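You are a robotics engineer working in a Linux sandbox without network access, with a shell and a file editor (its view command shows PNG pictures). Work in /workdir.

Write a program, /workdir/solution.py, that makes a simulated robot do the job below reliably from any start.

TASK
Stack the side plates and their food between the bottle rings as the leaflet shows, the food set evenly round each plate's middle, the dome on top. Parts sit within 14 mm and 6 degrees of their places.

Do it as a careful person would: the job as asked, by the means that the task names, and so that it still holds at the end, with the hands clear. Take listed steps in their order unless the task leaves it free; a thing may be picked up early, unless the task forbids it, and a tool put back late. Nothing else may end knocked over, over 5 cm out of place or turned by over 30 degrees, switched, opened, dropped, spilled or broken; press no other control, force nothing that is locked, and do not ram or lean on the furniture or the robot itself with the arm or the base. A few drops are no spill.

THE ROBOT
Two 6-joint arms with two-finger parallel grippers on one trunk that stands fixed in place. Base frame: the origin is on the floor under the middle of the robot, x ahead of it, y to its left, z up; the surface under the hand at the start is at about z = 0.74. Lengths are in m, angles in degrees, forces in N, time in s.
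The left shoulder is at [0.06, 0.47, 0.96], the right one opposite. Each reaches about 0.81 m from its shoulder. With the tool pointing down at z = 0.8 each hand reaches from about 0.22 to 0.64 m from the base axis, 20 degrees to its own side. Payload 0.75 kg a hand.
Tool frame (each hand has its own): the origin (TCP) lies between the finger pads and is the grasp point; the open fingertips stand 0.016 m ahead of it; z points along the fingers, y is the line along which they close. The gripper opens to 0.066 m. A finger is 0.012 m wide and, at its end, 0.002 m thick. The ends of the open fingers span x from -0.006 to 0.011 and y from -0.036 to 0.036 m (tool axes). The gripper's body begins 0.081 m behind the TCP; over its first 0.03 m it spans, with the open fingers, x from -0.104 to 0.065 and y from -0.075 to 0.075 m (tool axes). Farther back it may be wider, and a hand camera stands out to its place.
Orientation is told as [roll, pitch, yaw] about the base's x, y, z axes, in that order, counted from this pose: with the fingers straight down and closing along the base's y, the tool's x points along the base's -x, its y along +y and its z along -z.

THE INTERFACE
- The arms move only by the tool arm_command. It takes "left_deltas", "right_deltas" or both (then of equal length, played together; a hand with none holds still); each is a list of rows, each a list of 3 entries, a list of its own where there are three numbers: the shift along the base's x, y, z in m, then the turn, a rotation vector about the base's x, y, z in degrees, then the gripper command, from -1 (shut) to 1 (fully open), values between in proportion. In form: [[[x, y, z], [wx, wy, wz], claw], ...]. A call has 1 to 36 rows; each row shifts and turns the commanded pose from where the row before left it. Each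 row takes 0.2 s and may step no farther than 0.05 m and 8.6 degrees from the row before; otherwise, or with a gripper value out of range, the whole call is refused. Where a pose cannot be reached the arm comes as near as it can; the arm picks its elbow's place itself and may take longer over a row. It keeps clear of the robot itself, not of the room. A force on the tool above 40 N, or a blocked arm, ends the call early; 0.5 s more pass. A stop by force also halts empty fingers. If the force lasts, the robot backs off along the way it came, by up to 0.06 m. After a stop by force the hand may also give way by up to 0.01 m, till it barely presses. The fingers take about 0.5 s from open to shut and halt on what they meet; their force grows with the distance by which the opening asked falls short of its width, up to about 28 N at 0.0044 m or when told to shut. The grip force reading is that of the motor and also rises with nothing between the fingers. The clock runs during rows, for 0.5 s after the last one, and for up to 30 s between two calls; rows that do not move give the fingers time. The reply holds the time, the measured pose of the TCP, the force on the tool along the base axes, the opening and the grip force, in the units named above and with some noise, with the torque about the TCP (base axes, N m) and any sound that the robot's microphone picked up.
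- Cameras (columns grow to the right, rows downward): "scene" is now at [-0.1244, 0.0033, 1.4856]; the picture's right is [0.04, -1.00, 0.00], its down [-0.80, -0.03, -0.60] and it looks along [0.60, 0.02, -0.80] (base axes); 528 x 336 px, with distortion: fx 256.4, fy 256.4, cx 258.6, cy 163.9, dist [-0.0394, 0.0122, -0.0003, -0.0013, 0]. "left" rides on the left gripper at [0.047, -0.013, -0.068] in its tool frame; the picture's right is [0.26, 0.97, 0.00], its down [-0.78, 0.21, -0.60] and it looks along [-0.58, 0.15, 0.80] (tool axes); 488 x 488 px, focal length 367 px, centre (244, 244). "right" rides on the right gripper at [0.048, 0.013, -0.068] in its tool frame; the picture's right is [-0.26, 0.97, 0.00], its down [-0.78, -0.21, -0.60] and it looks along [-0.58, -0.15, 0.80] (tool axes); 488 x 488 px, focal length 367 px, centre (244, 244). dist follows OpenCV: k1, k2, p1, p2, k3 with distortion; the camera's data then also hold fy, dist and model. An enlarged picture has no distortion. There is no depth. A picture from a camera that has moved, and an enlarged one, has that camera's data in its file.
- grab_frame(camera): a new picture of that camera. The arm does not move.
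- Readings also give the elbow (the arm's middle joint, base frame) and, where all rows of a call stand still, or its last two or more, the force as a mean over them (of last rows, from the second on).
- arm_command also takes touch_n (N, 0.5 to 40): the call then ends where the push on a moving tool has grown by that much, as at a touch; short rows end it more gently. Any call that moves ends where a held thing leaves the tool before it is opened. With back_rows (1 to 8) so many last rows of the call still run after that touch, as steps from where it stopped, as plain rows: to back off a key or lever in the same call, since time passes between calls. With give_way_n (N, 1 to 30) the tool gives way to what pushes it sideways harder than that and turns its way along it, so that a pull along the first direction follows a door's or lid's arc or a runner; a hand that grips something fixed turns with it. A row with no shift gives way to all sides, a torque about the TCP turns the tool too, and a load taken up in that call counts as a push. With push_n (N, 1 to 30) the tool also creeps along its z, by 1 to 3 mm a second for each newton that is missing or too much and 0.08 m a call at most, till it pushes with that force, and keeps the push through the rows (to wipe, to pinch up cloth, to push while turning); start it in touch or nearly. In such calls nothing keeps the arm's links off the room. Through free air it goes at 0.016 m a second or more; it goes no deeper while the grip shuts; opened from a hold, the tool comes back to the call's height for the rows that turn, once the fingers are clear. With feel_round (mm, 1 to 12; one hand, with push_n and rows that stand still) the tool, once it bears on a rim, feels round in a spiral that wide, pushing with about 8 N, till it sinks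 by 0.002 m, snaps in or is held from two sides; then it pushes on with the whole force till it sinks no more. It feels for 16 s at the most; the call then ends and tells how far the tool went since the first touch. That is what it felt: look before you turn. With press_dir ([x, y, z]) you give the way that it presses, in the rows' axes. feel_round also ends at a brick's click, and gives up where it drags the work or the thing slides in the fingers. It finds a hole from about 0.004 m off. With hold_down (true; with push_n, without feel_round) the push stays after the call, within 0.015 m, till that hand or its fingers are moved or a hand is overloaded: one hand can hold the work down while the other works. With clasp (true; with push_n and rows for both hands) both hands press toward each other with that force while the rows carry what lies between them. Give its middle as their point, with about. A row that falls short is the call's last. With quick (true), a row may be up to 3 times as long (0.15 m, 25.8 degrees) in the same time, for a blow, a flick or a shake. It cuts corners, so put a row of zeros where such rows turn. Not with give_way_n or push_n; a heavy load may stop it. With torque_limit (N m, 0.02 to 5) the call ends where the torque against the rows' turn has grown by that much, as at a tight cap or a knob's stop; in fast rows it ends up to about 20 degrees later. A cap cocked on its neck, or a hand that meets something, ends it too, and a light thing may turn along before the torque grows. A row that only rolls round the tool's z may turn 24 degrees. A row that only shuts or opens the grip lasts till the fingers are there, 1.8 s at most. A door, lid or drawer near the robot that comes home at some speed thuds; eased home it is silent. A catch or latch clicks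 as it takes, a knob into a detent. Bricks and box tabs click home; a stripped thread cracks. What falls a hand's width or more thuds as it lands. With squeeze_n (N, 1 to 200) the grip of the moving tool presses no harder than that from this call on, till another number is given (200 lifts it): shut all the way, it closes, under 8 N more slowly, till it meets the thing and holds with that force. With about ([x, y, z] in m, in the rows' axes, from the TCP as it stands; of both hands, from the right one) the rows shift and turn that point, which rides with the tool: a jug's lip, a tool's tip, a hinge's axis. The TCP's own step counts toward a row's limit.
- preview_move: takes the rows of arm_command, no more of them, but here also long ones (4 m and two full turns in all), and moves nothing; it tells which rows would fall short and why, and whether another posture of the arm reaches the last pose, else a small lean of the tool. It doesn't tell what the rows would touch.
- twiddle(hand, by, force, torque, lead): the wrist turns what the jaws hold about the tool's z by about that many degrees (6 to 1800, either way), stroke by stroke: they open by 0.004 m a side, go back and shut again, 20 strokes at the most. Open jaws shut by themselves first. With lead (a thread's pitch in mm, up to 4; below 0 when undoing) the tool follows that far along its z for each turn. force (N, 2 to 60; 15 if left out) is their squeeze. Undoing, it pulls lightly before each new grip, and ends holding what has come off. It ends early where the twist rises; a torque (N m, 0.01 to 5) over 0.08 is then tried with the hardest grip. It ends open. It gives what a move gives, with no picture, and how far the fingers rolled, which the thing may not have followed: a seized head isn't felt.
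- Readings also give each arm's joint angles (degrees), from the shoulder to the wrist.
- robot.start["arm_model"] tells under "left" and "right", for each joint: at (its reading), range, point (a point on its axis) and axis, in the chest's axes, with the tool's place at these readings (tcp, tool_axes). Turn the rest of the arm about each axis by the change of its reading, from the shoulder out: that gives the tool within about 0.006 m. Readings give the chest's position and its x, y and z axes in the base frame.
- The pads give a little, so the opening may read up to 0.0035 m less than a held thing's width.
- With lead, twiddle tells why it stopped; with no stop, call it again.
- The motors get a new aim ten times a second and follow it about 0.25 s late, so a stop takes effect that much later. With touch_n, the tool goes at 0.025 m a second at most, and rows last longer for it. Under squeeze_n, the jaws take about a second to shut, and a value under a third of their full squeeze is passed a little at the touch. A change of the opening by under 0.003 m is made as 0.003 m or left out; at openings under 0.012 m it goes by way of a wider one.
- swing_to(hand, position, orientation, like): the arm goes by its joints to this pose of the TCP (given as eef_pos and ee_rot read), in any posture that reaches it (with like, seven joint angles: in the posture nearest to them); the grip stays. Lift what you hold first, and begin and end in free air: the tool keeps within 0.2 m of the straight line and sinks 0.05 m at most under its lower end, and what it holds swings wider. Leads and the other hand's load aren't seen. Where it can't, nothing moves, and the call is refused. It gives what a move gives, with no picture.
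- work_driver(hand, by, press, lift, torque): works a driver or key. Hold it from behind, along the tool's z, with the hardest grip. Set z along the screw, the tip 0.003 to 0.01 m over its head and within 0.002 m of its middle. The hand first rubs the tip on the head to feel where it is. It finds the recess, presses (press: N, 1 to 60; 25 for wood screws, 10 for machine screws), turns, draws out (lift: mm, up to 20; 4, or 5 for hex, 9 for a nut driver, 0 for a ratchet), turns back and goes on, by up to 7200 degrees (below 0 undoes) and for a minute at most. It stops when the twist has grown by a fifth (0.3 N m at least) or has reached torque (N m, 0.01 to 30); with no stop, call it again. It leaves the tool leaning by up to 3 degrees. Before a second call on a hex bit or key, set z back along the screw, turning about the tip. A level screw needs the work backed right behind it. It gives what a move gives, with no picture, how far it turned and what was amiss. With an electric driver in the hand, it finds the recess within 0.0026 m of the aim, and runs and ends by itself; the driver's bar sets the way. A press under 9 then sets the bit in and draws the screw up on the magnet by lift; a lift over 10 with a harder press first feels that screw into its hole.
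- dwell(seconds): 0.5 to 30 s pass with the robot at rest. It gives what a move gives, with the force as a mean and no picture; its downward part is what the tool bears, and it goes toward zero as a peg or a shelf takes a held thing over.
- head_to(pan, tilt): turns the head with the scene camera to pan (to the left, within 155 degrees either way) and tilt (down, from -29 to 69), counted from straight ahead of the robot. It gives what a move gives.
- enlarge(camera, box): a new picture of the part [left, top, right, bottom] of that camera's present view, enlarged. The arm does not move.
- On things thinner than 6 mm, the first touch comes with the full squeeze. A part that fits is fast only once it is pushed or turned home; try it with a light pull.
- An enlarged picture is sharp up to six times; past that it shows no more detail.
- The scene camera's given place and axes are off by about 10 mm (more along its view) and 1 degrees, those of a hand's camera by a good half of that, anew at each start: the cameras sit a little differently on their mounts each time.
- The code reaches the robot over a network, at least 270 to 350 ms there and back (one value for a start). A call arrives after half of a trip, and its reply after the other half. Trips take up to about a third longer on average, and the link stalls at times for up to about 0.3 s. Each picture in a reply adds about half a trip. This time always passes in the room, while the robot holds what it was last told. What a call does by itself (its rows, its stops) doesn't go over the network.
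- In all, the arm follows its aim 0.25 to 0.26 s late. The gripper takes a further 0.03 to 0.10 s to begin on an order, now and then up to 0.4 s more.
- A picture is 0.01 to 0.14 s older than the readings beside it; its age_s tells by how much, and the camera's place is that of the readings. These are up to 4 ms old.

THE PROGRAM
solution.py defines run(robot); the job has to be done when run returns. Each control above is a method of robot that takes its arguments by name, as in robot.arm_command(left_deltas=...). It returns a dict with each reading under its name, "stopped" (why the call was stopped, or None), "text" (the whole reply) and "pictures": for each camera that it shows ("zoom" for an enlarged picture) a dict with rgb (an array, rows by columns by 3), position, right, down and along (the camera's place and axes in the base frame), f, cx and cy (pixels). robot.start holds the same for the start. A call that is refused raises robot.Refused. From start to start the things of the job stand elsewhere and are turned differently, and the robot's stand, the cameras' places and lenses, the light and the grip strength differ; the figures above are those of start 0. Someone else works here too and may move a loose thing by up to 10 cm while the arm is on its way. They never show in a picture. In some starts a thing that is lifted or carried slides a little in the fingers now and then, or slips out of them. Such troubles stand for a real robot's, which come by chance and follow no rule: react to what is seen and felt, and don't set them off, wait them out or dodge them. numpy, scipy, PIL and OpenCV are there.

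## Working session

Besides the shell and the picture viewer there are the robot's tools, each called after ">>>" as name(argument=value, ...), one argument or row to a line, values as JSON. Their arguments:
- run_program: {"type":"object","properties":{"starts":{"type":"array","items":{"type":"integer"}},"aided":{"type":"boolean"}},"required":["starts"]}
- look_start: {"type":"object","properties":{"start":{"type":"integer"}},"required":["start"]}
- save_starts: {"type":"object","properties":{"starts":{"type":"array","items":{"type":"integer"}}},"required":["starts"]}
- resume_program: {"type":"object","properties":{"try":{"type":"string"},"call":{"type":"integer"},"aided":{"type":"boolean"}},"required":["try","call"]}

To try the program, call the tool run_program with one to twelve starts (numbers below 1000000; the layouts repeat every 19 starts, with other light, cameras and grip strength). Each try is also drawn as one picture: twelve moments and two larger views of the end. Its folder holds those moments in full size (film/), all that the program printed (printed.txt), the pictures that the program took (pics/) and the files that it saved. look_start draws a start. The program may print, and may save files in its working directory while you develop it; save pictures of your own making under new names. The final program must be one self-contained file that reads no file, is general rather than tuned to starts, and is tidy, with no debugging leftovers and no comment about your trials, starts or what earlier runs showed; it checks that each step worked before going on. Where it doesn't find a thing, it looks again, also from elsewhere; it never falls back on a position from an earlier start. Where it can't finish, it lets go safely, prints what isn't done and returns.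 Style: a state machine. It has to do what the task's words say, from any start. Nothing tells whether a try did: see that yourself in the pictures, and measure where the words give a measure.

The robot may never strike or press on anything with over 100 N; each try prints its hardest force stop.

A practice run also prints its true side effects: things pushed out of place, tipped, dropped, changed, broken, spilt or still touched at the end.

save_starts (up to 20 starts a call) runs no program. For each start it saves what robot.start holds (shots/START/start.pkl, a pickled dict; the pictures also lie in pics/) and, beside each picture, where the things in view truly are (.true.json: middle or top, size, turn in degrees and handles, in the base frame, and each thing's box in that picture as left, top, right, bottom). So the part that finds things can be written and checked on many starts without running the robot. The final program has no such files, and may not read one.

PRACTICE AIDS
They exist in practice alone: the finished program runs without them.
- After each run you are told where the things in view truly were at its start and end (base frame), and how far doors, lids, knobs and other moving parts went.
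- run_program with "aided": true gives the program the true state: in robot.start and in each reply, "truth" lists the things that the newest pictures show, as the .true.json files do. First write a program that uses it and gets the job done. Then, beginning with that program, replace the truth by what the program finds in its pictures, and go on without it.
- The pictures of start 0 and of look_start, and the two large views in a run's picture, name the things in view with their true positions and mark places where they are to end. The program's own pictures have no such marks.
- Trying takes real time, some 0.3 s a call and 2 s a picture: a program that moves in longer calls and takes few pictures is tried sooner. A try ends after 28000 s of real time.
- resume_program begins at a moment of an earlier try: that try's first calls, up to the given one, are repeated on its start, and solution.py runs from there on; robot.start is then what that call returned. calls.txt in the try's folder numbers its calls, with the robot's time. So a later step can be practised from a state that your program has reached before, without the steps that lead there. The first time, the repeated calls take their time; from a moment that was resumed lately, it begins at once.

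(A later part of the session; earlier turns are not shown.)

View /workdir/v/o.png

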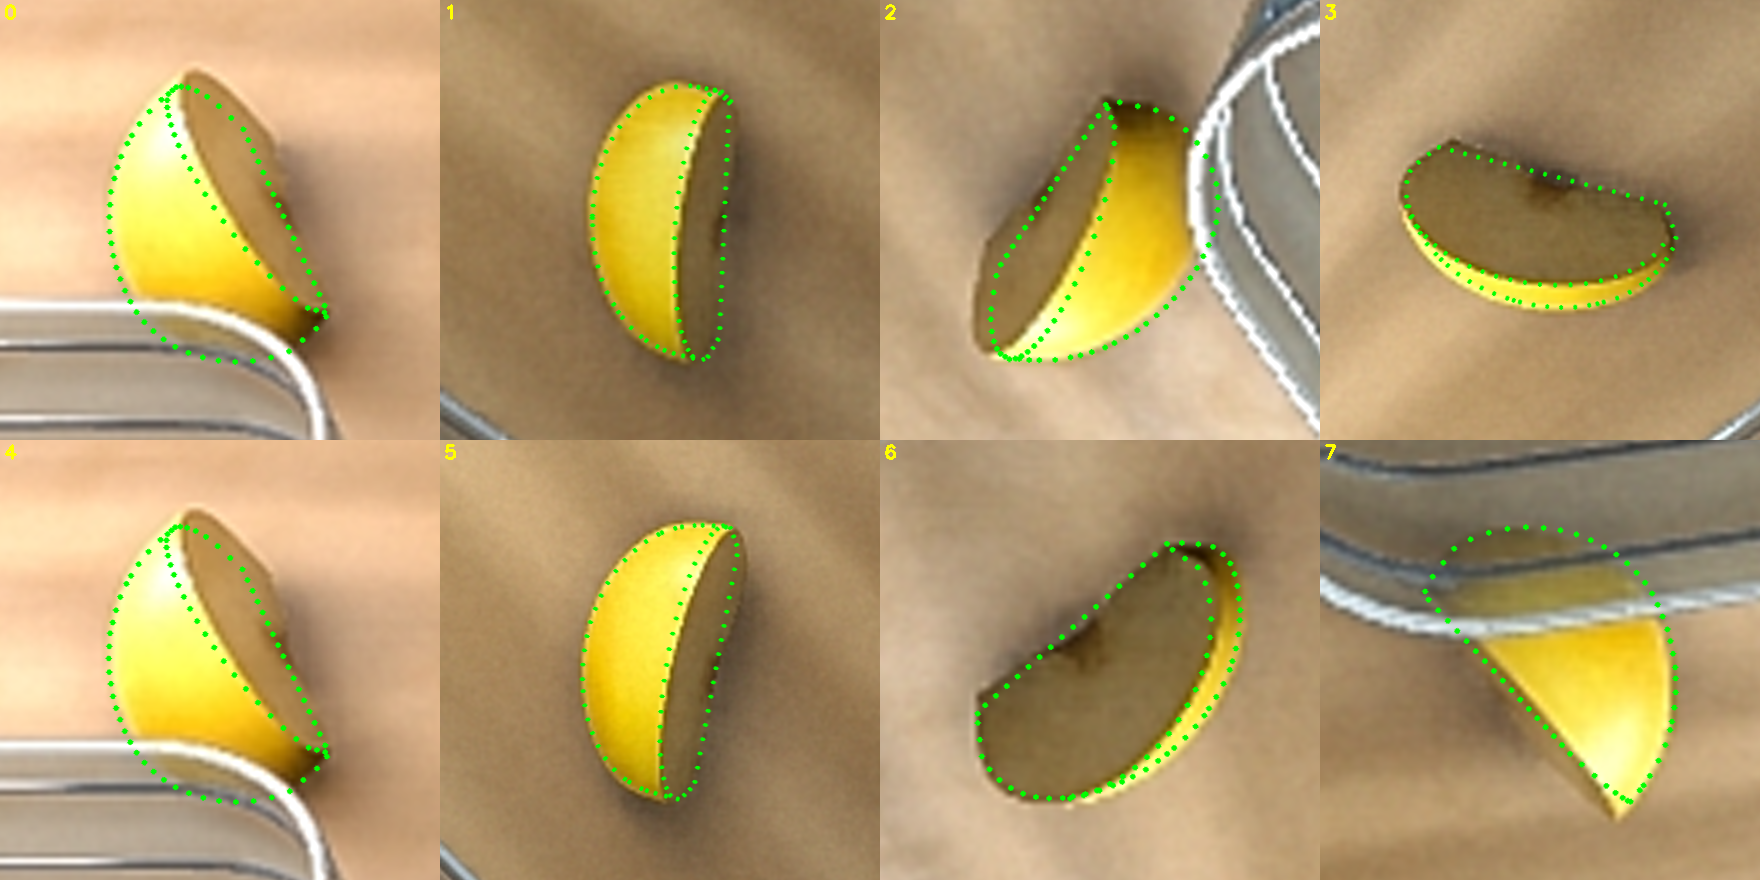

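```bash
cd /workdir && wc -l src/* && cat build.sh && cat src/dev.py
```

```text
   103 src/dev.py
   134 src/p1_geometry.py
   152 src/p2_robot.py
   159 src/p3_shapes.py
   301 src/p4_vision.py
   452 src/p5_survey.py
   257 src/p6_body.py
   126 src/p7_calibration.py
   314 src/p8_planner.py
   481 src/p9_job.py
  2479 total
#!/bin/bash
cd /workdir; cat src/p*.py > solution.py; [ -n "$1" ] && { cat src/dev.py; echo "$2"; } >> solution.py; python3 -c "compile(open('solution.py').read(),'s','exec')"; wc -l solution.py


# ================================================================ DEV OVERLAY (not part of the program)
import pickle,time as _time,traceback,zlib
np.set_printoptions(precision=1,suppress=True,linewidth=200)
_NAMES={'navy':NAVY,'pale blue':BLUE,'patterned':PATTERNED,'ring':RING,'dome':DOME,'apple':APPLE,'brownie':BROWNIE,'pepper':PEPPER,'board':BOARD}
def _shape(name):
    for k,v in _NAMES.items():
        if k in name: return v
class _Log:
    def __init__(s,r): s.r=r; s.start=r.start; s.Refused=r.Refused; s.replies=[s.strip(r.start,'start',{})]; s.truth=r.start.get('truth') or []; s.last=r.start
    def strip(s,rep,name,kw):
        d={k:v for k,v in rep.items() if k not in('pictures','arm_model')}; d['call']=name; d['kw']=kw
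        d['pictures']={c:{k:v for k,v in p.items() if k!='rgb'} for c,p in (rep.get('pictures') or {}).items()}
        return d
    def __getattr__(s,name):
        def f(**kw):
            rep=getattr(s.r,name)(**kw); s.replies.append(s.strip(rep,name,kw))
            for p in (rep.get('pictures') or {}).values(): p['n']=len(s.replies)
            if rep.get('truth'): s.truth=rep['truth']
            if 'time' in rep and 'left_width' in rep: s.last=rep
            return rep
        return f
def _err(log,t):
    c=[u for u in log.truth if _shape(u['name']) is t.shape]
    if not c: return t.shape.name[:4]+' -'
    u=min(c,key=lambda u:np.linalg.norm(u['centre']-t.centre)); e=(t.centre-u['centre'])/MM
    y=wrapped(heading(t.pose)-u['yaw']*DEG,2*np.pi/t.shape.symmetry)/DEG if t.shape.symmetry else 0
    return '%s(%.0f %.0f %.0f y%.0f t%.0f/%d)'%(t.shape.name[:4],*e,y,tilt(t.pose)/DEG,u['tilt'])
def _snap(j,name,tables):
    b=j.body; T=j.scene.things; m=j.move; tb=j.scene.table
    if tb is not None and id(tb) not in tables: tables[id(tb)]=zlib.compress(tb.grown[0].tobytes()); j.keep.append(tb)
    return copy.deepcopy(dict(state=name,call=len(b.robot.replies),arms=[vars(a) for a in b.arms],head=b.head.offset,calibrated=b.calibrated,
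        overview=b.overview and b.overview['n'],things=[(t.shape.name,t.pose) for t in T],flags=[(t.doubtful,t.seen_close,t.usual_misfit,t.trapped) for t in T],place=j.place and j.places.index(j.place),table=tb and id(tb),site=j.site,holding=j.holding,
        places=[(p.tries,p.filled) for p in j.places],truth=b.robot.truth,
        move=m and {**vars(m),'arm':b.arms.index(m.arm),'thing':T.index(m.thing) if m.thing in T else (m.thing.shape.name,m.thing.pose)}))
def _far(log,j,t):
    def e(t):
        c=[u['centre']-t.centre for u in log.truth if _shape(u['name']) is t.shape]
        return min(c,key=np.linalg.norm) if c else None
    E=[x for x in map(e,j.scene.things) if x is not None]; x=e(t)
    return x is not None and 5*MM<np.linalg.norm(x-np.median(E,axis=0))
DROP={}; DOUBT=0; UNTIL=None; TIP=0
def _inject(j,rng):
    m=j.move; a=m.arm; key=next((k for k in DROP if k in m.thing.shape.name),None)
    if key is None or is_toppled(m.thing) or j.dropped.count(key)>=DROP[key][0] or rng.random()>DROP[key][1]: return
    j.dropped.append(key); c,tool,_=j.release_plan(m.goal)
    path=route(a,raised(tool,.035),j.ground(),np.vstack([tool_skin(a.opening),m.load()])); n=int(rng.uniform(*DROP[key][2])*41)+9
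    j.body.follow(a,path[:n],HANDLING[m.thing.shape].pace)
    if m.thing.shape in FOOD and rng.random()<TIP:
        f=a.tool@inverse(m.hold); j.body.slide(a,raised(a.tool,.045),STEADY)
        for ang in (70,60,50):
            ax=f[:3,:3]@(-X if m.thing.shape is APPLE else [X,Y,-X,-Y][rng.integers(4)]); L=line(a.tool,nudged(a.tool,np.r_[0,0,0,ax*ang*DEG])); q=a.joints_for(L)
            if within_limits(q).all() and np.abs(np.diff(q,axis=0)).max()<35*DEG and j.ground().gap(apply(L,tool_skin(.066)),.01).min()>0: j.body.follow(a,L,STEADY); break
    j.body.grip(a,FULL_OPENING); j.body.slide(a,backed(a.tool,.03)); j.body.grip(a,0)
    raise Mishap('INJECTED drop at %s'%(a.tool[:3,3]*100).round())
import builtins
_SHORT=[]
def print(*a,**k):
    s=' '.join(map(str,a)); open('states.txt','a').write(s+'\n')
    if not s[:3].strip().isdigit(): _SHORT.append(s[:70])
def run(robot):
    log=_Log(robot); j=Job(log); j.keep=[]; j.dropped=[]; j.seen=0; rng=np.random.default_rng(int(robot.start['pictures']['scene']['rgb'].sum())); snaps=[]; tables={}; t0=_time.time()
    def save(): pickle.dump(dict(replies=log.replies,snaps=snaps,tables=tables),open('log.pkl','wb'))
    def wrap(name):
        f=getattr(j,name)
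        def g():
            snaps.append(_snap(j,name,tables)); k=len(snaps)-1; n0=len(log.replies); c0=_time.process_time(); m0=j.move
            if name=='inspect': d0=min(j.scene.doubtful(),key=lambda t:(t.shape in FOOD,t.centre[2])); e0=_err(log,d0)
            try:
                if name=='carry': _inject(j,rng)
                if name=='survey' and DOUBT and j.moves>j.seen:
                    j.seen=j.moves
                    for t in j.scene.things:
                        if t.shape is not BOARD and reach_toward(t,j.site)<.08 and rng.random()<DOUBT: t.doubtful=True
                st=f()
                if name=='decide' and UNTIL and j.place and j.places.index(j.place)>=UNTIL: j.move=None; return State.FINISH
                return st
            finally:
                m=j.move or m0; s='%3d c%-3d %-8s'%(k,n0-1,name)
                if name=='inspect':
                    s+=' %s -> %s s%.2f %s'%(e0,_err(log,d0),d0.score,'' if d0 in j.scene.things else 'REMOVED')
                elif name in('calibrate','survey','search'):
                    s+=' n=%d '%len(j.scene.things)+' '.join('?'*int(t.doubtful)+_err(log,t) for t in j.scene.things if name=='calibrate' and t.shape not in FOOD or t.doubtful or _far(log,j,t))
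                    if name=='calibrate':
                        for a in j.body.arms: s+='\n   %s %s'%(a.name,a.offset/np.r_[[DEG]*6,[MM]*3,[DEG]*3,[MM]*3,[DEG]*3])
                        s+='\n   head %s'%(j.body.head.offset/np.r_[[MM]*3,[DEG]*3])
                elif name=='decide':
                    if j.move: s+=' %s %s cost %.1f w%.0f/%.0f to %s'%(m.arm.name,m.thing.shape.name,m.cost,m.width/MM,m.opening/MM,(m.goal[:3,3]*100).round(1))+' tilt %.0f>%.0f'%(tilt(m.start)/DEG,tilt(m.goal)/DEG)
                elif m:
                    s+=' %s open %.1f'%(_err(log,m.thing),m.arm.opening/MM)+(' s%.2f'%m.thing.score if name in('approach','check') else '')
                    if name in('set_down','check'):
                        s+=' goal-err '+_err(log,Thing(m.thing.shape,m.goal))
                    if name in('grip','set_down','lift','carry'): s+=' F%s'%np.array(log.last[m.arm.name+'_ft_force']).round()
                print(s,'[%.0fs]'%(_time.process_time()-c0),flush=True)
                if name in('survey','calibrate','recover'): save()
        setattr(j,name,g)
    for st in State:
        if st is not State.DONE: wrap(st.name.lower())
    try: j.run()
    except Exception: print(traceback.format_exc()); _SHORT.append(traceback.format_exc()[-300:])
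    save(); print('moves',j.moves,'mishaps',j.mishaps,'calls',len(log.replies),'sim',log.last.get('time'),'real %.0f'%(_time.time()-t0))
    builtins.print(' | '.join(_SHORT[-9:]))
```

```bash
cd /workdir && cat src/p1* src/p2* src/p3*
```

```text
"""Builds the leaflet's plate stack: plates, food, bottle rings and the dome.

Things are found by fitting their outlines to the pictures. The same fit calibrates the
cameras and the soft arms. A state machine then moves one part at a time, looking before
each grasp and each release, and checking afterwards where the part has come to rest.
Lengths are in metres, angles in radians, and a pose is a 4 x 4 matrix in the base frame.
"""
import copy
import enum
import itertools
from dataclasses import dataclass, field, replace

import cv2
import numpy as np
from scipy.spatial.transform import Rotation

cv2.setNumThreads(1)

MM = 1e-3
DEG = np.pi / 180
TABLE_Z = 0.74
X, Y, Z = np.eye(3)
DOWN = np.diag([-1.0, 1.0, -1.0])


# ---------------------------------------------------------------- geometry

def rotation(vector):
    return cv2.Rodrigues(np.asarray(vector, float))[0]


def pose(position=(0, 0, 0), axes=np.eye(3)):
    matrix = np.eye(4)
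    matrix[:3, :3] = axes
    matrix[:3, 3] = position
    return matrix


def turn(vector):
    return pose(axes=rotation(vector))


def inverse(frame):
    return np.linalg.inv(frame)


def apply(frame, points):
    """The points as placed by one frame, or by each of an array of frames."""
    return points @ np.swapaxes(frame[..., :3, :3], -1, -2) + frame[..., None, :3, 3]


def nudged(frame, twist):
    """The frame shifted by twist[:3] and turned about its own origin by twist[3:]."""
    return pose(frame[:3, 3] + twist[:3], rotation(twist[3:]) @ frame[:3, :3])


def shifted(frame, shift):
    return pose(shift) @ frame


def twist_between(start, end):
    spin = Rotation.from_matrix(end[:3, :3] @ start[:3, :3].T).as_rotvec()
    return np.r_[end[:3, 3] - start[:3, 3], spin]


def deviation(frame, goal):
    """The greater of the shift between two poses and of their turn on a lever of 0.1 m."""
    twist = twist_between(frame, goal)
    return max(np.linalg.norm(twist[:3]), 0.1 * np.linalg.norm(twist[3:]))


def twist_about(point, axes=np.eye(3)):
    """Maps a twist about a point, in the given axes, to one about the base frame's origin."""
    matrix = np.kron(np.eye(2), axes)
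    matrix[:3, 3:] = np.cross(point, axes.T).T
    return matrix


def heading(frame):
    return np.arctan2(frame[1, 0], frame[0, 0])


def tilt(frame):
    return np.arccos(np.clip(frame[2, 2], -1, 1))


def wrapped(angle, period=2 * np.pi):
    return (angle + period / 2) % period - period / 2


def unit(vectors):
    return vectors / (np.linalg.norm(vectors, axis=-1, keepdims=True) + 1e-12)


def span(limit, step):
    count = int(limit / step + 1e-6)
    return np.arange(-count, count + 1) * step


def square_grid(limit, step, first=X, second=Y):
    a, b = np.meshgrid(span(limit, step), span(limit, step))
    return np.outer(a, first) + np.outer(b, second)


def spaced(path, step):
    """Evenly spaced points on a polyline, and the index of the segment that each lies on."""
    run = np.r_[0, np.cumsum(np.linalg.norm(np.diff(path, axis=0), axis=1))]
    at = np.arange(step / 2, run[-1], step)
    points = np.column_stack([np.interp(at, run, axis) for axis in path.T])
    return points, np.searchsorted(run, at) - 1


def rounded_box(half_x, half_y, corner, z):
    """A closed level outline, anticlockwise from above; a circle if all three sizes agree."""
    quarters = []
    for index, (sx, sy) in enumerate([(1, 1), (-1, 1), (-1, -1), (1, -1)]):
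        angle = (index + np.linspace(0, 1, 46)) * np.pi / 2
        quarters.append(np.c_[sx * (half_x - corner) + corner * np.cos(angle),
                              sy * (half_y - corner) + corner * np.sin(angle), np.full(46, z)])
    return np.vstack(quarters + [quarters[0][:1]])


def circle(radius, z):
    return rounded_box(radius, radius, radius, z)


def loft(outlines, step):
    """Points on the skin that joins successive outlines with equally many corners."""
    points = []
    for lower, upper in zip(outlines[:-1], outlines[1:]):
        count = int(np.linalg.norm(upper - lower, axis=1).max() / step) + 2
        points += [spaced(lower + share * (upper - lower), step)[0]
                   for share in np.linspace(0, 1, count)]
    return np.vstack(points)


# ---------------------------------------------------------------- the robot's model

UPPER_ARM = np.array([0.0596, 0.0, 0.3])
FOREARM = 0.3
WRIST_TO_TCP = 0.1997
FULL_OPENING = 0.066
JOINT_LOW = np.array([-170, -100, 20, -170, 8, -172]) * DEG
JOINT_HIGH = np.array([170, 67, 165, 170, 122, 172]) * DEG
JOINT_PLAY = np.array([0.25, 0.65, 0.25, 0.05, 0.05, 0.25]) * DEG


def slab(z, x_from, x_to, y_from, y_to):
    corners = [(x_from, y_from), (x_to, y_from), (x_to, y_to), (x_from, y_to), (x_from, y_from)]
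    return np.array([(x, y, z) for x, y in corners]) * MM


FINGERTIP = [slab(16, -4, 9, 0, 2.5), slab(0, -9, 12.5, 0, 8), slab(-20, -15, 17, 0, 17)]
FINGER_ROOT = [FINGERTIP[-1], slab(-52, -27, 32, 0, 29), slab(-75, -27, 32, 0, 29)]
GRIPPER_BODY = [[slab(-75, -24, 32, -75, 75), slab(-105, -24, 32, -75, 75)],
                [slab(-68, 44, 66, -28, 28), slab(-100, 30, 66, -28, 28)],
                [slab(-95, -104, -20, -28, 28), slab(-148, -104, -20, -28, 28)],
                [slab(-105, -40, 40, -45, 45), slab(-235, -40, 40, -45, 45)]]


def both_fingers(points, opening):
    outward = points + Y * opening / 2
    return [outward, outward * [1, -1, 1]]


class Head:
    """The scene camera, with the error of the pose that it reports."""

    SPREAD = np.r_[[8 * MM] * 3, [0.8 * DEG] * 3]

    def __init__(self):
        self.offset = np.zeros(6)

    def camera(self, view):
        return nudged(view.told, self.offset)

    def jacobian(self, view):
        return twist_about(view.told[:3, 3])


class Arm:
    """One arm: its kinematics, and the errors between its readings and where it truly is."""

    JOINTS, BASE, MOUNT = slice(0, 6), slice(6, 12), slice(12, 18)
    SPREAD = np.r_[[1.5 * DEG] * 6, [4 * MM] * 3, [0.5 * DEG] * 3,
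                   5 * MM, 4 * MM, 7 * MM, [0.6 * DEG] * 3]

    def __init__(self, name, side):
        self.name = name
        self.side = side
        self.shoulder = np.array([0.06, 0.47 * side, 0.96])
        self.offset = np.zeros(18)
        self.joints = None
        self.opening = FULL_OPENING
        self.upward_force = 0.0
        self.mount = None
        self.claw = 1.0
        self.aim = None
        self.in_step = False
        self.sag = np.zeros(6)
        self.play = np.zeros(6)
        self.failed_grasps = []

    def chain(self, joints):
        """Points on the joints' axes, those axes, and the tool's pose, as the robot reckons."""
        frame, points, axes = pose(self.shoulder), [], []
        links = [0 * Z, UPPER_ARM, FOREARM * Z, 0 * Z, 0 * Z, WRIST_TO_TCP * Z]
        for angle, axis, link in zip(joints, [Z, Y, Y, Z, Y, Z], links):
            points.append(frame[:3, 3])
            axes.append(frame[:3, :3] @ axis)
            frame = frame @ turn(angle * axis) @ pose(link)
        return np.array(points), np.array(axes), frame

    def reading(self, joints):
        return self.chain(joints)[2]

    def solve(self, tools):
        """Joint angles for one or many tool poses as the robot reckons; NaN out of reach."""
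        wrist = tools[..., :3, 3] - WRIST_TO_TCP * tools[..., :3, 2] - self.shoulder
        pan = np.arctan2(wrist[..., 1], wrist[..., 0])
        upper, crook = np.linalg.norm(UPPER_ARM), np.arctan2(UPPER_ARM[0], UPPER_ARM[2])
        cosine = ((wrist ** 2).sum(-1) - upper ** 2 - FOREARM ** 2) / (2 * upper * FOREARM)
        bend = np.arccos(np.where(np.abs(cosine) < 1, cosine, np.nan))
        lift = (np.arctan2(np.hypot(wrist[..., 0], wrist[..., 1]), wrist[..., 2])
                - np.arctan2(FOREARM * np.sin(bend), upper + FOREARM * np.cos(bend)))
        slope = lift + bend
        ahead = np.stack([np.sin(slope) * np.cos(pan), np.sin(slope) * np.sin(pan),
                          np.cos(slope)], -1)
        aside = np.stack([-np.sin(pan), np.cos(pan), 0 * pan], -1)
        hand = np.stack([np.cross(aside, ahead), aside, ahead], -2) @ tools[..., :3, :3]
        return np.stack([pan, lift - crook, bend + crook,
                         np.arctan2(hand[..., 1, 2], hand[..., 0, 2]),
                         np.arccos(np.clip(hand[..., 2, 2], -1, 1)),
                         np.arctan2(hand[..., 2, 1], -hand[..., 2, 0])], -1)

    def refine(self, reading):
        """Makes the joint readings finer by the tool's pose as the robot reckons it."""
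        joints = self.solve(reading)
        if np.abs(joints - self.joints).max() < 2 * DEG:
            self.joints = joints

    def base_error(self):
        return nudged(pose(self.shoulder), self.offset[self.BASE]) @ pose(-self.shoulder)

    def tool_at(self, joints):
        """Where the tool truly is at these joint readings."""
        return self.base_error() @ self.reading(joints + self.offset[self.JOINTS])

    @property
    def tool(self):
        return self.tool_at(self.joints)

    def joints_for(self, tools):
        """The joint readings at which the tool truly has these poses."""
        return self.solve(inverse(self.base_error()) @ tools) - self.offset[self.JOINTS]

    def camera(self, view):
        """The hand camera's true pose; in the tool's frame for a view without joint angles."""
        mounted = nudged(view.told, self.offset[self.MOUNT])
        return mounted if view.joints is None else self.tool_at(view.joints) @ mounted

    def slope(self, joints, mount):
        """How the hand's camera moves with each of the offsets."""
        columns, tool = np.zeros((6, 18)), np.eye(4)
        if joints is not None:
            points, axes, tool = self.chain(joints + self.offset[self.JOINTS])
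            columns[:, self.JOINTS] = np.c_[np.cross(points, axes), axes].T
            columns[:, self.BASE] = twist_about(self.shoulder)
        columns[:, self.MOUNT] = twist_about((tool @ mount)[:3, 3], tool[:3, :3])
        return columns

    def jacobian(self, view):
        return self.slope(view.joints, view.told)

    def blocks(self):
        """Convex sets of points that together enclose the arm as it stands."""
        parts = [np.vstack(part) for part in GRIPPER_BODY]
        parts += both_fingers(np.vstack(FINGERTIP + FINGER_ROOT[:2]), self.opening)
        parts += both_fingers(np.vstack(FINGER_ROOT[1:]), self.opening)
        tool = self.tool
        shoulder, elbow, wrist = self.chain(self.joints)[0][1:4]
        crook = shoulder + rotation(self.joints[0] * Z) @ rotation(self.joints[1] * Y) @ (UPPER_ARM * Z)
        ball = unit(np.array(list(itertools.product((-1, 0, 1), repeat=3))))
        links = [np.vstack([start + radius * ball, end + radius * ball]) for start, end, radius
                 in [(shoulder, crook, 0.035), (crook, elbow, 0.04), (elbow, wrist, 0.06)]]
        return [apply(tool, part) for part in parts] + links


# ---------------------------------------------------------------- the things' shapes

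@dataclass
class Rim:
    """A curve that shows as an edge, where all the faces with these `normals` are in sight."""
    cue: str
    points: np.ndarray
    tangents: np.ndarray
    normals: list


def rim(cue, path, step=6 * MM, normals=()):
    points, segments = spaced(path, step)
    return Rim(cue, points, unit(np.diff(path, axis=0))[segments],
               [np.broadcast_to(each, path.shape)[segments] for each in normals])


@dataclass
class Hull:
    """A convex body whose silhouette shows as an edge; cut faces lack the `peel`'s normals."""
    cue: str
    points: np.ndarray
    peel: np.ndarray = None


@dataclass(eq=False, repr=False)
class Shape:
    """What is known of a kind of thing, in a frame at its middle with z up when it rests.

    `topples` are the turns to the other ways in which it can lie, and `twin` turns it over
    onto a like face. It is clear below `opaque`.
    """
    name: str
    skin: np.ndarray
    symmetry: int
    rims: list = field(default_factory=list)
    hull: Hull = None
    topples: tuple = ()
    twin: np.ndarray = None
    opaque: float = -1.0

    def __post_init__(self):
        self.rest = -self.skin[:, 2].min()
        self.radius = np.hypot(self.skin[:, 0], self.skin[:, 1]).max()


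PLATE_FLOOR = 0.006
BOARD_HEIGHT = 0.010


def bottle_outline(z, scale=1.0):
    return rounded_box(0.0643 * scale, 0.0643 * scale, 0.035 * scale, z)


def plate_shape(name):
    floor = PLATE_FLOOR - 0.010
    profile = [(0.001, floor), (0.082, floor), (0.092, 0.010), (0.0955, 0.010), (0.084, -0.010),
               (0.05, -0.010)]
    skin = loft([circle(r, z) for r, z in profile], 2 * MM)
    return Shape(name, skin, 0, [rim('cool', circle(0.0955, 0.0095))])


def ring_shape():
    skin = loft([bottle_outline(-0.03), bottle_outline(0.03)], 2 * MM)
    rims = [rim('line', bottle_outline(z)) for z in (-0.029, 0.029)]
    return Shape('bottle ring', skin, 4, rims, opaque=1.0)


def dome_shape():
    outlines = [bottle_outline(-0.052), bottle_outline(-0.018), bottle_outline(0.006, 0.8),
                circle(0.0205, 0.032), circle(0.0205, 0.052), circle(0.001, 0.052)]
    rims = [rim('line', bottle_outline(-0.051)), rim('cool', circle(0.0205, 0.0515), 4 * MM)]
    return Shape('dome', loft(outlines, 2 * MM), 4, rims, opaque=0.032)


def board_shape():
    outlines = [rounded_box(0.13, 0.0625, 0.002, z) for z in (-0.005, 0.005)]
    skin = loft(outlines + [rounded_box(0.069, 0.0015, 0.001, 0.005)], 2 * MM)
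    return Shape('board', skin, 2, [rim('light', outlines[1], 8 * MM)])


def apple_shape():
    """A wedge that lies on one cut face, with its peel toward +y."""
    core, wedge = np.array([0, -15.2, -13.5]) * MM, 69 * DEG
    angle = np.linspace(0, np.pi, 21)
    crease = np.c_[np.r_[25, 28.2 * np.cos(angle), -25], np.r_[2, 9 + 20 * np.sin(angle), 2],
                   np.zeros(23)] * MM
    outward = unit((crease - 9 * MM * Y) * [1, 2, 0])
    turns = [rotation(part * X) for part in np.linspace(0, wedge, 9)]
    arcs, peel = [core + crease @ each.T for each in turns], [outward @ each.T for each in turns]
    skin = loft([arcs[0] * X + core] + arcs + [arcs[-1] * X + core], 1.5 * MM)
    rims = [rim('yellow', arcs[0], 3 * MM, [peel[0], -Z]),
            rim('yellow', arcs[-1][::-1], 3 * MM, [peel[-1][::-1], turns[-1] @ Z])]
    twin = pose(core) @ turn(np.pi * rotation(wedge / 2 * X) @ Y) @ pose(-core)
    return Shape('apple piece', skin, 1, rims, Hull('yellow', np.vstack(arcs), np.vstack(peel)),
                 (-(np.pi + wedge) / 2 * X,), twin)


def brownie_shape():
    outlines = [rounded_box(0.0225 - inset, 0.017 - inset, 0.002, z)[::8]
                for inset, z in [(0.001, -0.013), (0, -0.0115), (0, 0.0115), (0.001, 0.013)]]
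    lids = [outlines[end] * [0.3, 0.02, 1] for end in (0, -1)]
    return Shape('brownie', loft(lids[:1] + outlines + lids[1:], 1.5 * MM), 2, [],
                 Hull('brown', np.vstack(outlines)), (np.pi / 2 * X, np.pi / 2 * Y))


def pepper_shape():
    """A flattened cone with its stalk toward +x."""
    angle = np.linspace(0, 2 * np.pi, 25)
    profile = [(-30, 2.6), (-27, 6.4), (-14, 10.5), (0, 13), (13.4, 13.6), (18.6, 12), (21.8, 8),
               (22, 2.5), (30, 2)]
    hoops = [np.c_[np.full(25, x), wide * np.cos(angle),
                   0.08 * x + 0.83 * wide * np.sin(angle)] * MM for x, wide in profile]
    return Shape('pepper', loft(hoops, 1.5 * MM), 1, [], Hull('red', np.vstack(hoops[:-2])))


def finger_shape():
    edge = np.array([[17.1, 56.3, -30], [8.7, 33.2, 15.7], [-3.5, 33.2, 15.7], [-3.5, 34.2, 15.7],
                     [-14.1, 36.4, -20]]) * MM
    paths = [edge, edge[::-1] * [1, -1, 1]]
    return Shape('open fingers', edge, 1, [rim('dark', path, 3 * MM) for path in paths])


NAVY, BLUE, PATTERNED = PLATES = [plate_shape(colour + ' plate')
                                  for colour in ('navy', 'pale blue', 'patterned')]
APPLE, BROWNIE, PEPPER = FOOD = [apple_shape(), brownie_shape(), pepper_shape()]
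RING, DOME, BOARD, FINGERS = ring_shape(), dome_shape(), board_shape(), finger_shape()


class Thing:
    """A thing and its believed pose: a first guess, and a fitted offset in the pivot's frame."""

    def __init__(self, shape, frame, pivot=None):
        self.shape = shape
        self.place(frame, pivot)
        self.score = self.visible = self.merit = 0.0
        self.doubtful = self.seen_close = self.trapped = False
        self.usual_misfit = 0.0

    def place(self, frame, pivot=None):
        self.pivot = pose(frame[:3, 3]) if pivot is None else pivot
        self.guess = inverse(self.pivot) @ frame
        self.offset = np.zeros(6)

    @property
    def pose(self):
        return self.pivot @ nudged(np.eye(4), self.offset) @ self.guess

    @property
    def centre(self):
        return self.pose[:3, 3]

    def skin(self, stride=1):
        return apply(self.pose, self.shape.skin[::stride])

    def jacobian(self, view):
        return twist_about((self.pivot @ pose(self.offset[:3]))[:3, 3], self.pivot[:3, :3])
```

```bash
cd /workdir && cat src/p4*
```

```text
# ---------------------------------------------------------------- fitting outlines to pictures

# Each cue turns colour into a value that is high on the thing, with the least edge that counts.
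CUES = {
    'cool': (lambda r, g, b: b - r, 3.5),
    'line': (lambda r, g, b: np.minimum(np.minimum(r, g), b), 3.0),
    'yellow': (lambda r, g, b: 100 * (g - b) / (g + b + 20), 2.5),
    'flesh': (lambda r, g, b: 60 * np.log(g + 10) + 60 * (g - b) / (g + b + 20), 2.5),
    'dark': (lambda r, g, b: -60 * np.log(g + 10), 3.5),
    'red': (lambda r, g, b: 100 * (r - g) / (r + g + 20), 3.0),
    'brown': (lambda r, g, b: 200 * (r - g) / (r + g + 20) - 100 * (g - b) / (g + b + 20)
              - 30 * np.log(g + 10), 4.0),
    'light': (lambda r, g, b: 60 * np.log(g + 10), 1.5),
    'warm': (lambda r, g, b: 100 * (r - b) / (r + b + 20), 3.0),
}
RIM_WIDTH = 0.9 * MM
WAYS = 16


def camera_pose(picture):
    axes = np.column_stack([picture['right'], picture['down'], picture['along']])
    return pose(picture['position'], Rotation.from_matrix(axes).as_matrix())


class View:
    """A picture with the camera that took it. `offset` is this picture's own small error.

    `clear` marks the pixels that are free of the arms; `screen` tells for each pixel below
    what height other things hide a point.
    """

    def __init__(self, picture, rig, joints=None):
        self.rgb = np.ascontiguousarray(picture['rgb'], np.uint8)
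        self.focal = picture['f']
        self.middle = np.array([picture['cx'], picture['cy']]) - 0.5
        self.told = camera_pose(picture)
        self.rig = rig
        self.joints = joints
        if joints is not None:
            self.told = inverse(rig.reading(joints)) @ self.told
        self.offset = np.zeros(6)
        self.clear = np.ones(self.rgb.shape[:2], np.uint8)
        self.screen = np.zeros(self.rgb.shape[:2], np.float32)
        self.cache = {}
        self.refresh()

    def refresh(self):
        self.camera = nudged(self.rig.camera(self), self.offset)

    def jacobian(self, view):
        return twist_about(self.camera[:3, 3])

    def depth(self, points):
        return (points - self.camera[:3, 3]) @ self.camera[:3, 2]

    def project(self, points):
        local = (points - self.camera[:3, 3]) @ self.camera[:3, :3]
        return self.middle + self.focal * local[..., :2] / np.maximum(local[..., 2:], 0.01)

    def on_level(self, pixels, z):
        """Where the rays through these pixels meet the level plane at height z."""
        rays = np.c_[(pixels - self.middle) / self.focal, np.ones(len(pixels))]
        rays = rays @ self.camera[:3, :3].T
        return self.camera[:3, 3] + rays * (z - self.camera[2, 3]) / rays[:, 2:]

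    def cells(self, points):
        """The rows and columns in which points show, and which of the points do."""
        column, row = np.rint(self.project(points)).astype(int).T
        rows, columns = self.clear.shape
        inside = (row >= 0) & (row < rows) & (column >= 0) & (column < columns)
        return (row % rows, column % columns), inside & (self.depth(points) > 0.02)

    def sees(self, points):
        cells, inside = self.cells(points)
        return inside & (self.clear[cells] > 0) & (self.screen[cells] < points[:, 2])

    def behind(self, points, zoom):
        """The view as screened by the surfaces on which these points lie."""
        points = points[self.cells(points)[1]]
        points = points[points[:, 2].argsort()]
        screen = np.zeros_like(self.screen)
        screen[self.cells(points)[0]] = points[:, 2] - 3.5 * MM
        view = copy.copy(self)
        view.screen = cv2.dilate(screen, np.ones((3 + 2 * round(1.5 * MM * zoom),) * 2, np.uint8))
        return view

    def zoom_at(self, point):
        """Pixels to the metre at this point."""
        return self.focal / max(self.depth(point), 0.06)

    def cover(self, mask, points, value, margin):
        """Paints the outline of a convex set of points, grown by `margin` pixels."""
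        points = points[self.depth(points) > 0.008]
        if len(points) > 2:
            hull = cv2.convexHull(np.clip(self.project(points), -9e3, 9e3).astype(np.int32))
            cv2.fillConvexPoly(mask, hull, value)
            cv2.polylines(mask, [hull], True, value, 2 * margin + 1)

    def cue(self, name):
        return CUES[name][0](*(channel.astype(np.float32) for channel in cv2.split(self.rgb)))

    def features(self, name, zoom):
        """Slopes of a cue, or curvatures for thin lines, in % of its least edge."""
        blur = max(1.0, round(2 * zoom * (RIM_WIDTH if name == 'line' else 0.3 * MM)) / 2)
        if (name, blur) not in self.cache:
            image = cv2.GaussianBlur(self.cue(name), (0, 0), blur) / CUES[name][1]
            if name == 'line':
                orders, gain = [(2, 0), (1, 1), (0, 2)], -blur ** 2 / 4
            else:
                orders, gain = [(1, 0), (0, 1)], np.sqrt(blur) / 8
            self.cache[name, blur] = np.dstack(
                [cv2.Sobel(image, cv2.CV_32F, *order, scale=100 * gain).astype(np.int16)
                 for order in orders])
        return self.cache[name, blur]

    def thick_edges(self, name, zoom, step):
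        """For each way that an edge may face, how well one shows within half a step, in %."""
        radius = max(1, round(0.5 * step * zoom))
        if (name, radius, 'thick') not in self.cache:
            features = self.features(name, zoom).astype(np.float32)
            scale = 100 * self.clear / np.hypot(np.linalg.norm(features, axis=2), 150)
            layers = []
            for angle in np.arange(WAYS) * 2 * np.pi / WAYS:
                weights = weights_across(features, np.array([[np.cos(angle), np.sin(angle)]]))
                layer = cv2.dilate((features @ weights[0] * scale).astype(np.float32),
                                   np.ones((2 * radius + 1,) * 2, np.uint8))
                layer -= cv2.blur(layer, (10 * radius + 1,) * 2)
                layers.append(np.pad(layer[1:-1, 1:-1], 1).clip(-100, 100).astype(np.int8))
            self.cache[name, radius, 'thick'] = np.array(layers)
        return self.cache[name, radius, 'thick']


def sample(image, pixels, border=None):
    """The image's values at an array of pixels; `border` is the value outside it."""
    grid = pixels.astype(np.float32).reshape(len(pixels), -1, 2)
    mode = cv2.BORDER_REPLICATE if border is None else cv2.BORDER_CONSTANT
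    values = cv2.remap(image, grid, None, cv2.INTER_LINEAR, None, mode, border or 0)
    return values.reshape(pixels.shape[:-1] + image.shape[2:])


def facing(view, points, normals):
    return (unit(view.camera[:3, 3] - points) * normals).sum(1)


def silhouette(view, hull, frame):
    """A convex body's edge as cue, points and tangents, with that of cut faces apart."""
    corners = apply(frame, hull.points)
    order = cv2.convexHull(view.project(corners).astype(np.float32), clockwise=True,
                           returnPoints=False).ravel()
    order = np.r_[order, order[0]]
    points, segments = spaced(corners[order], 3 * MM)
    sides = np.diff(corners[order], axis=0)[segments]
    if hull.peel is None:
        return [(hull.cue, points, sides)]
    hidden = facing(view, corners[order], hull.peel[order] @ frame[:3, :3].T) < -0.15
    cut = hidden[segments] | hidden[segments + 1] | (np.linalg.norm(sides, axis=1) > 0.02)
    return [(hull.cue, points[~cut], sides[~cut]), ('flesh', points[cut], sides[cut])]


def outline(view, shape, frame):
    """The outline in parts: cue, points, and their normals in the picture, toward the thing."""
    parts = silhouette(view, shape.hull, frame) if shape.hull else []
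    for curve in shape.rims:
        points, shown = apply(frame, curve.points), np.ones(len(curve.points), bool)
        for normals in curve.normals:
            shown &= facing(view, points, normals @ frame[:3, :3].T) > 0.1
        parts.append((curve.cue, points[shown], curve.tangents[shown] @ frame[:3, :3].T))
    return [(cue, points, unit(view.project(points + unit(tangents) * 1e-4)
                               - view.project(points))[:, ::-1] * [1, -1])
            for cue, points, tangents in parts if len(points)]


def weights_across(features, normals):
    """The weights that give the features' response along each of these normals."""
    nx, ny = normals.T
    weights = normals if features.shape[-1] == 2 else np.c_[nx * nx, 2 * nx * ny, ny * ny]
    return weights.astype(np.float32)


class Edges:
    """The picture's edge strength along the normals of a thing's outline in one view."""

    def __init__(self, view, thing, blur):
        self.total = self.count = 0
        strengths, slopes = [], []
        zoom = view.zoom_at(thing.centre)
        self.width = max(1.5, blur * zoom)
        self.steps = span(2.5 * self.width + 2, 0.7).astype(np.float32)
        for cue, points, normals in outline(view, thing.shape, thing.pose):
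            self.total += len(points)
            seen = view.sees(points)
            if not seen.any():
                continue
            points, normals = points[seen], normals[seen]
            pixels = view.project(points)
            track = pixels[:, None] + self.steps[:, None] * normals[:, None]
            features = sample(view.features(cue, zoom), track) / np.float32(100)
            strength = np.einsum('psk,pk->ps', features, weights_across(features, normals))
            shown = sample(view.clear, track, 0) * (sample(view.screen, track) < points[:, 2:])
            strengths.append(np.clip(strength, 0, 7) * shown)
            local = np.c_[normals * view.focal, -((pixels - view.middle) * normals).sum(1)]
            push = local @ view.camera[:3, :3].T / view.depth(points)[:, None]
            slopes.append(np.c_[push, np.cross(points, push)])
        if strengths:
            self.strength, self.slope = np.vstack(strengths), np.vstack(slopes)
            self.count = len(self.slope)

    def match(self, twist):
        """For each point, how surely an edge lies near it after this twist, and where."""
        gap = (self.steps - (self.slope @ twist)[:, None]) / self.width
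        weight = self.strength ** 2 * np.exp(-0.5 * gap ** 2)
        peak = weight.max(1)
        trust = peak / (peak + 1) * np.exp(-0.25 * gap[np.arange(self.count), weight.argmax(1)] ** 2)
        return trust, weight @ self.steps / (weight.sum(1) + 1e-9)

    def normal_equations(self, twist):
        trust, shift = self.match(twist)
        weighted = self.slope.T * trust / self.width ** 2
        return weighted @ self.slope, weighted @ shift


def blurs(widest):
    """The shrinking search widths of a fit that starts about this far off."""
    return list(np.geomspace(widest, 0.8 * MM, 2 + int(2 * np.log2(widest / MM)))) + [0.8 * MM]


def adjust(pairs, spreads, widest):
    """Moves things and cameras till the outlines lie on the edges in each (view, thing) pair.

    `spreads` maps whatever may move to how far its offset is expected to stray from zero.
    """
    ends = np.cumsum([len(spread) for spread in spreads.values()])
    slots = {owner: slice(end - len(spreads[owner]), end) for owner, end in zip(spreads, ends)}
    prior = np.concatenate(list(spreads.values())) ** -2.0
    views = list(dict.fromkeys(view for view, _ in pairs))
    for blur in blurs(widest):
        rigs = {view: view.rig.jacobian(view) for view in views if view.rig in slots}
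        terms = []
        for view, thing in pairs:
            edges = Edges(view, thing, blur)
            if edges.count:
                chain = np.zeros((6, len(prior)))
                if thing in slots:
                    chain[:, slots[thing]] = thing.jacobian(view)
                if view in slots:
                    chain[:, slots[view]] = -view.jacobian(view)
                if view in rigs:
                    chain[:, slots[view.rig]] = -rigs[view]
                terms.append((edges, chain))
        pull = -prior * np.concatenate([owner.offset for owner in slots])
        step = np.zeros(len(prior))
        for _ in range(3):
            matrix, vector = np.diag(prior), pull.copy()
            for edges, chain in terms:
                a, b = edges.normal_equations(chain @ step)
                matrix += chain.T @ a @ chain
                vector += chain.T @ b
            step = np.linalg.solve(matrix, vector)
        for owner, slot in slots.items():
            owner.offset = owner.offset + step[slot]
        for view in views:
            if view in slots or view in rigs:
                view.refresh()


def agreement(views, thing):
    """The share of the visible outline that lies on edges, and the share that is visible."""
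    found = count = 0.0
    visible = 0.0
    for view in views:
        edges = Edges(view, thing, 1.0 * MM)
        if edges.count:
            found += edges.match(np.zeros(6))[0].sum()
            count += edges.count
            visible = max(visible, edges.count / edges.total)
    return found / (count + 2), visible


def sweep(view, placed, shifts, step):
    """How well the outlines of these (shape, pose) pairs lie on edges after each shift."""
    score, count = np.zeros(len(shifts), np.float32), 1
    rows, columns = view.clear.shape
    shifts = (shifts @ view.camera[:3, :3]).T.astype(np.float32)
    middle = (view.middle + 0.5).astype(np.float32)
    for shape, frame in placed:
        zoom = view.zoom_at(frame[:3, 3])
        for cue, points, normals in outline(view, shape, frame):
            count += len(points)
            edges = view.thick_edges(cue, zoom, step)
            ways = np.rint(np.arctan2(normals[:, 1], normals[:, 0]) * WAYS / (2 * np.pi)) % WAYS
            local = apply(inverse(view.camera), points).astype(np.float32)
            for part in np.array_split(np.arange(len(local)), 1 + len(local) * len(score) // 100000):
                x, y, z = local[part].T[..., None] + shifts[:, None]
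                scale = view.focal / np.maximum(z, 0.01)
                column = (x * scale + middle[0]).clip(0, columns - 1).astype(np.int32)
                row = (y * scale + middle[1]).clip(0, rows - 1).astype(np.int32)
                way = ways[part, None].astype(np.int32)
                score += edges.take((way * rows + row) * columns + column).sum(0)
    return score / (100 * count)
```

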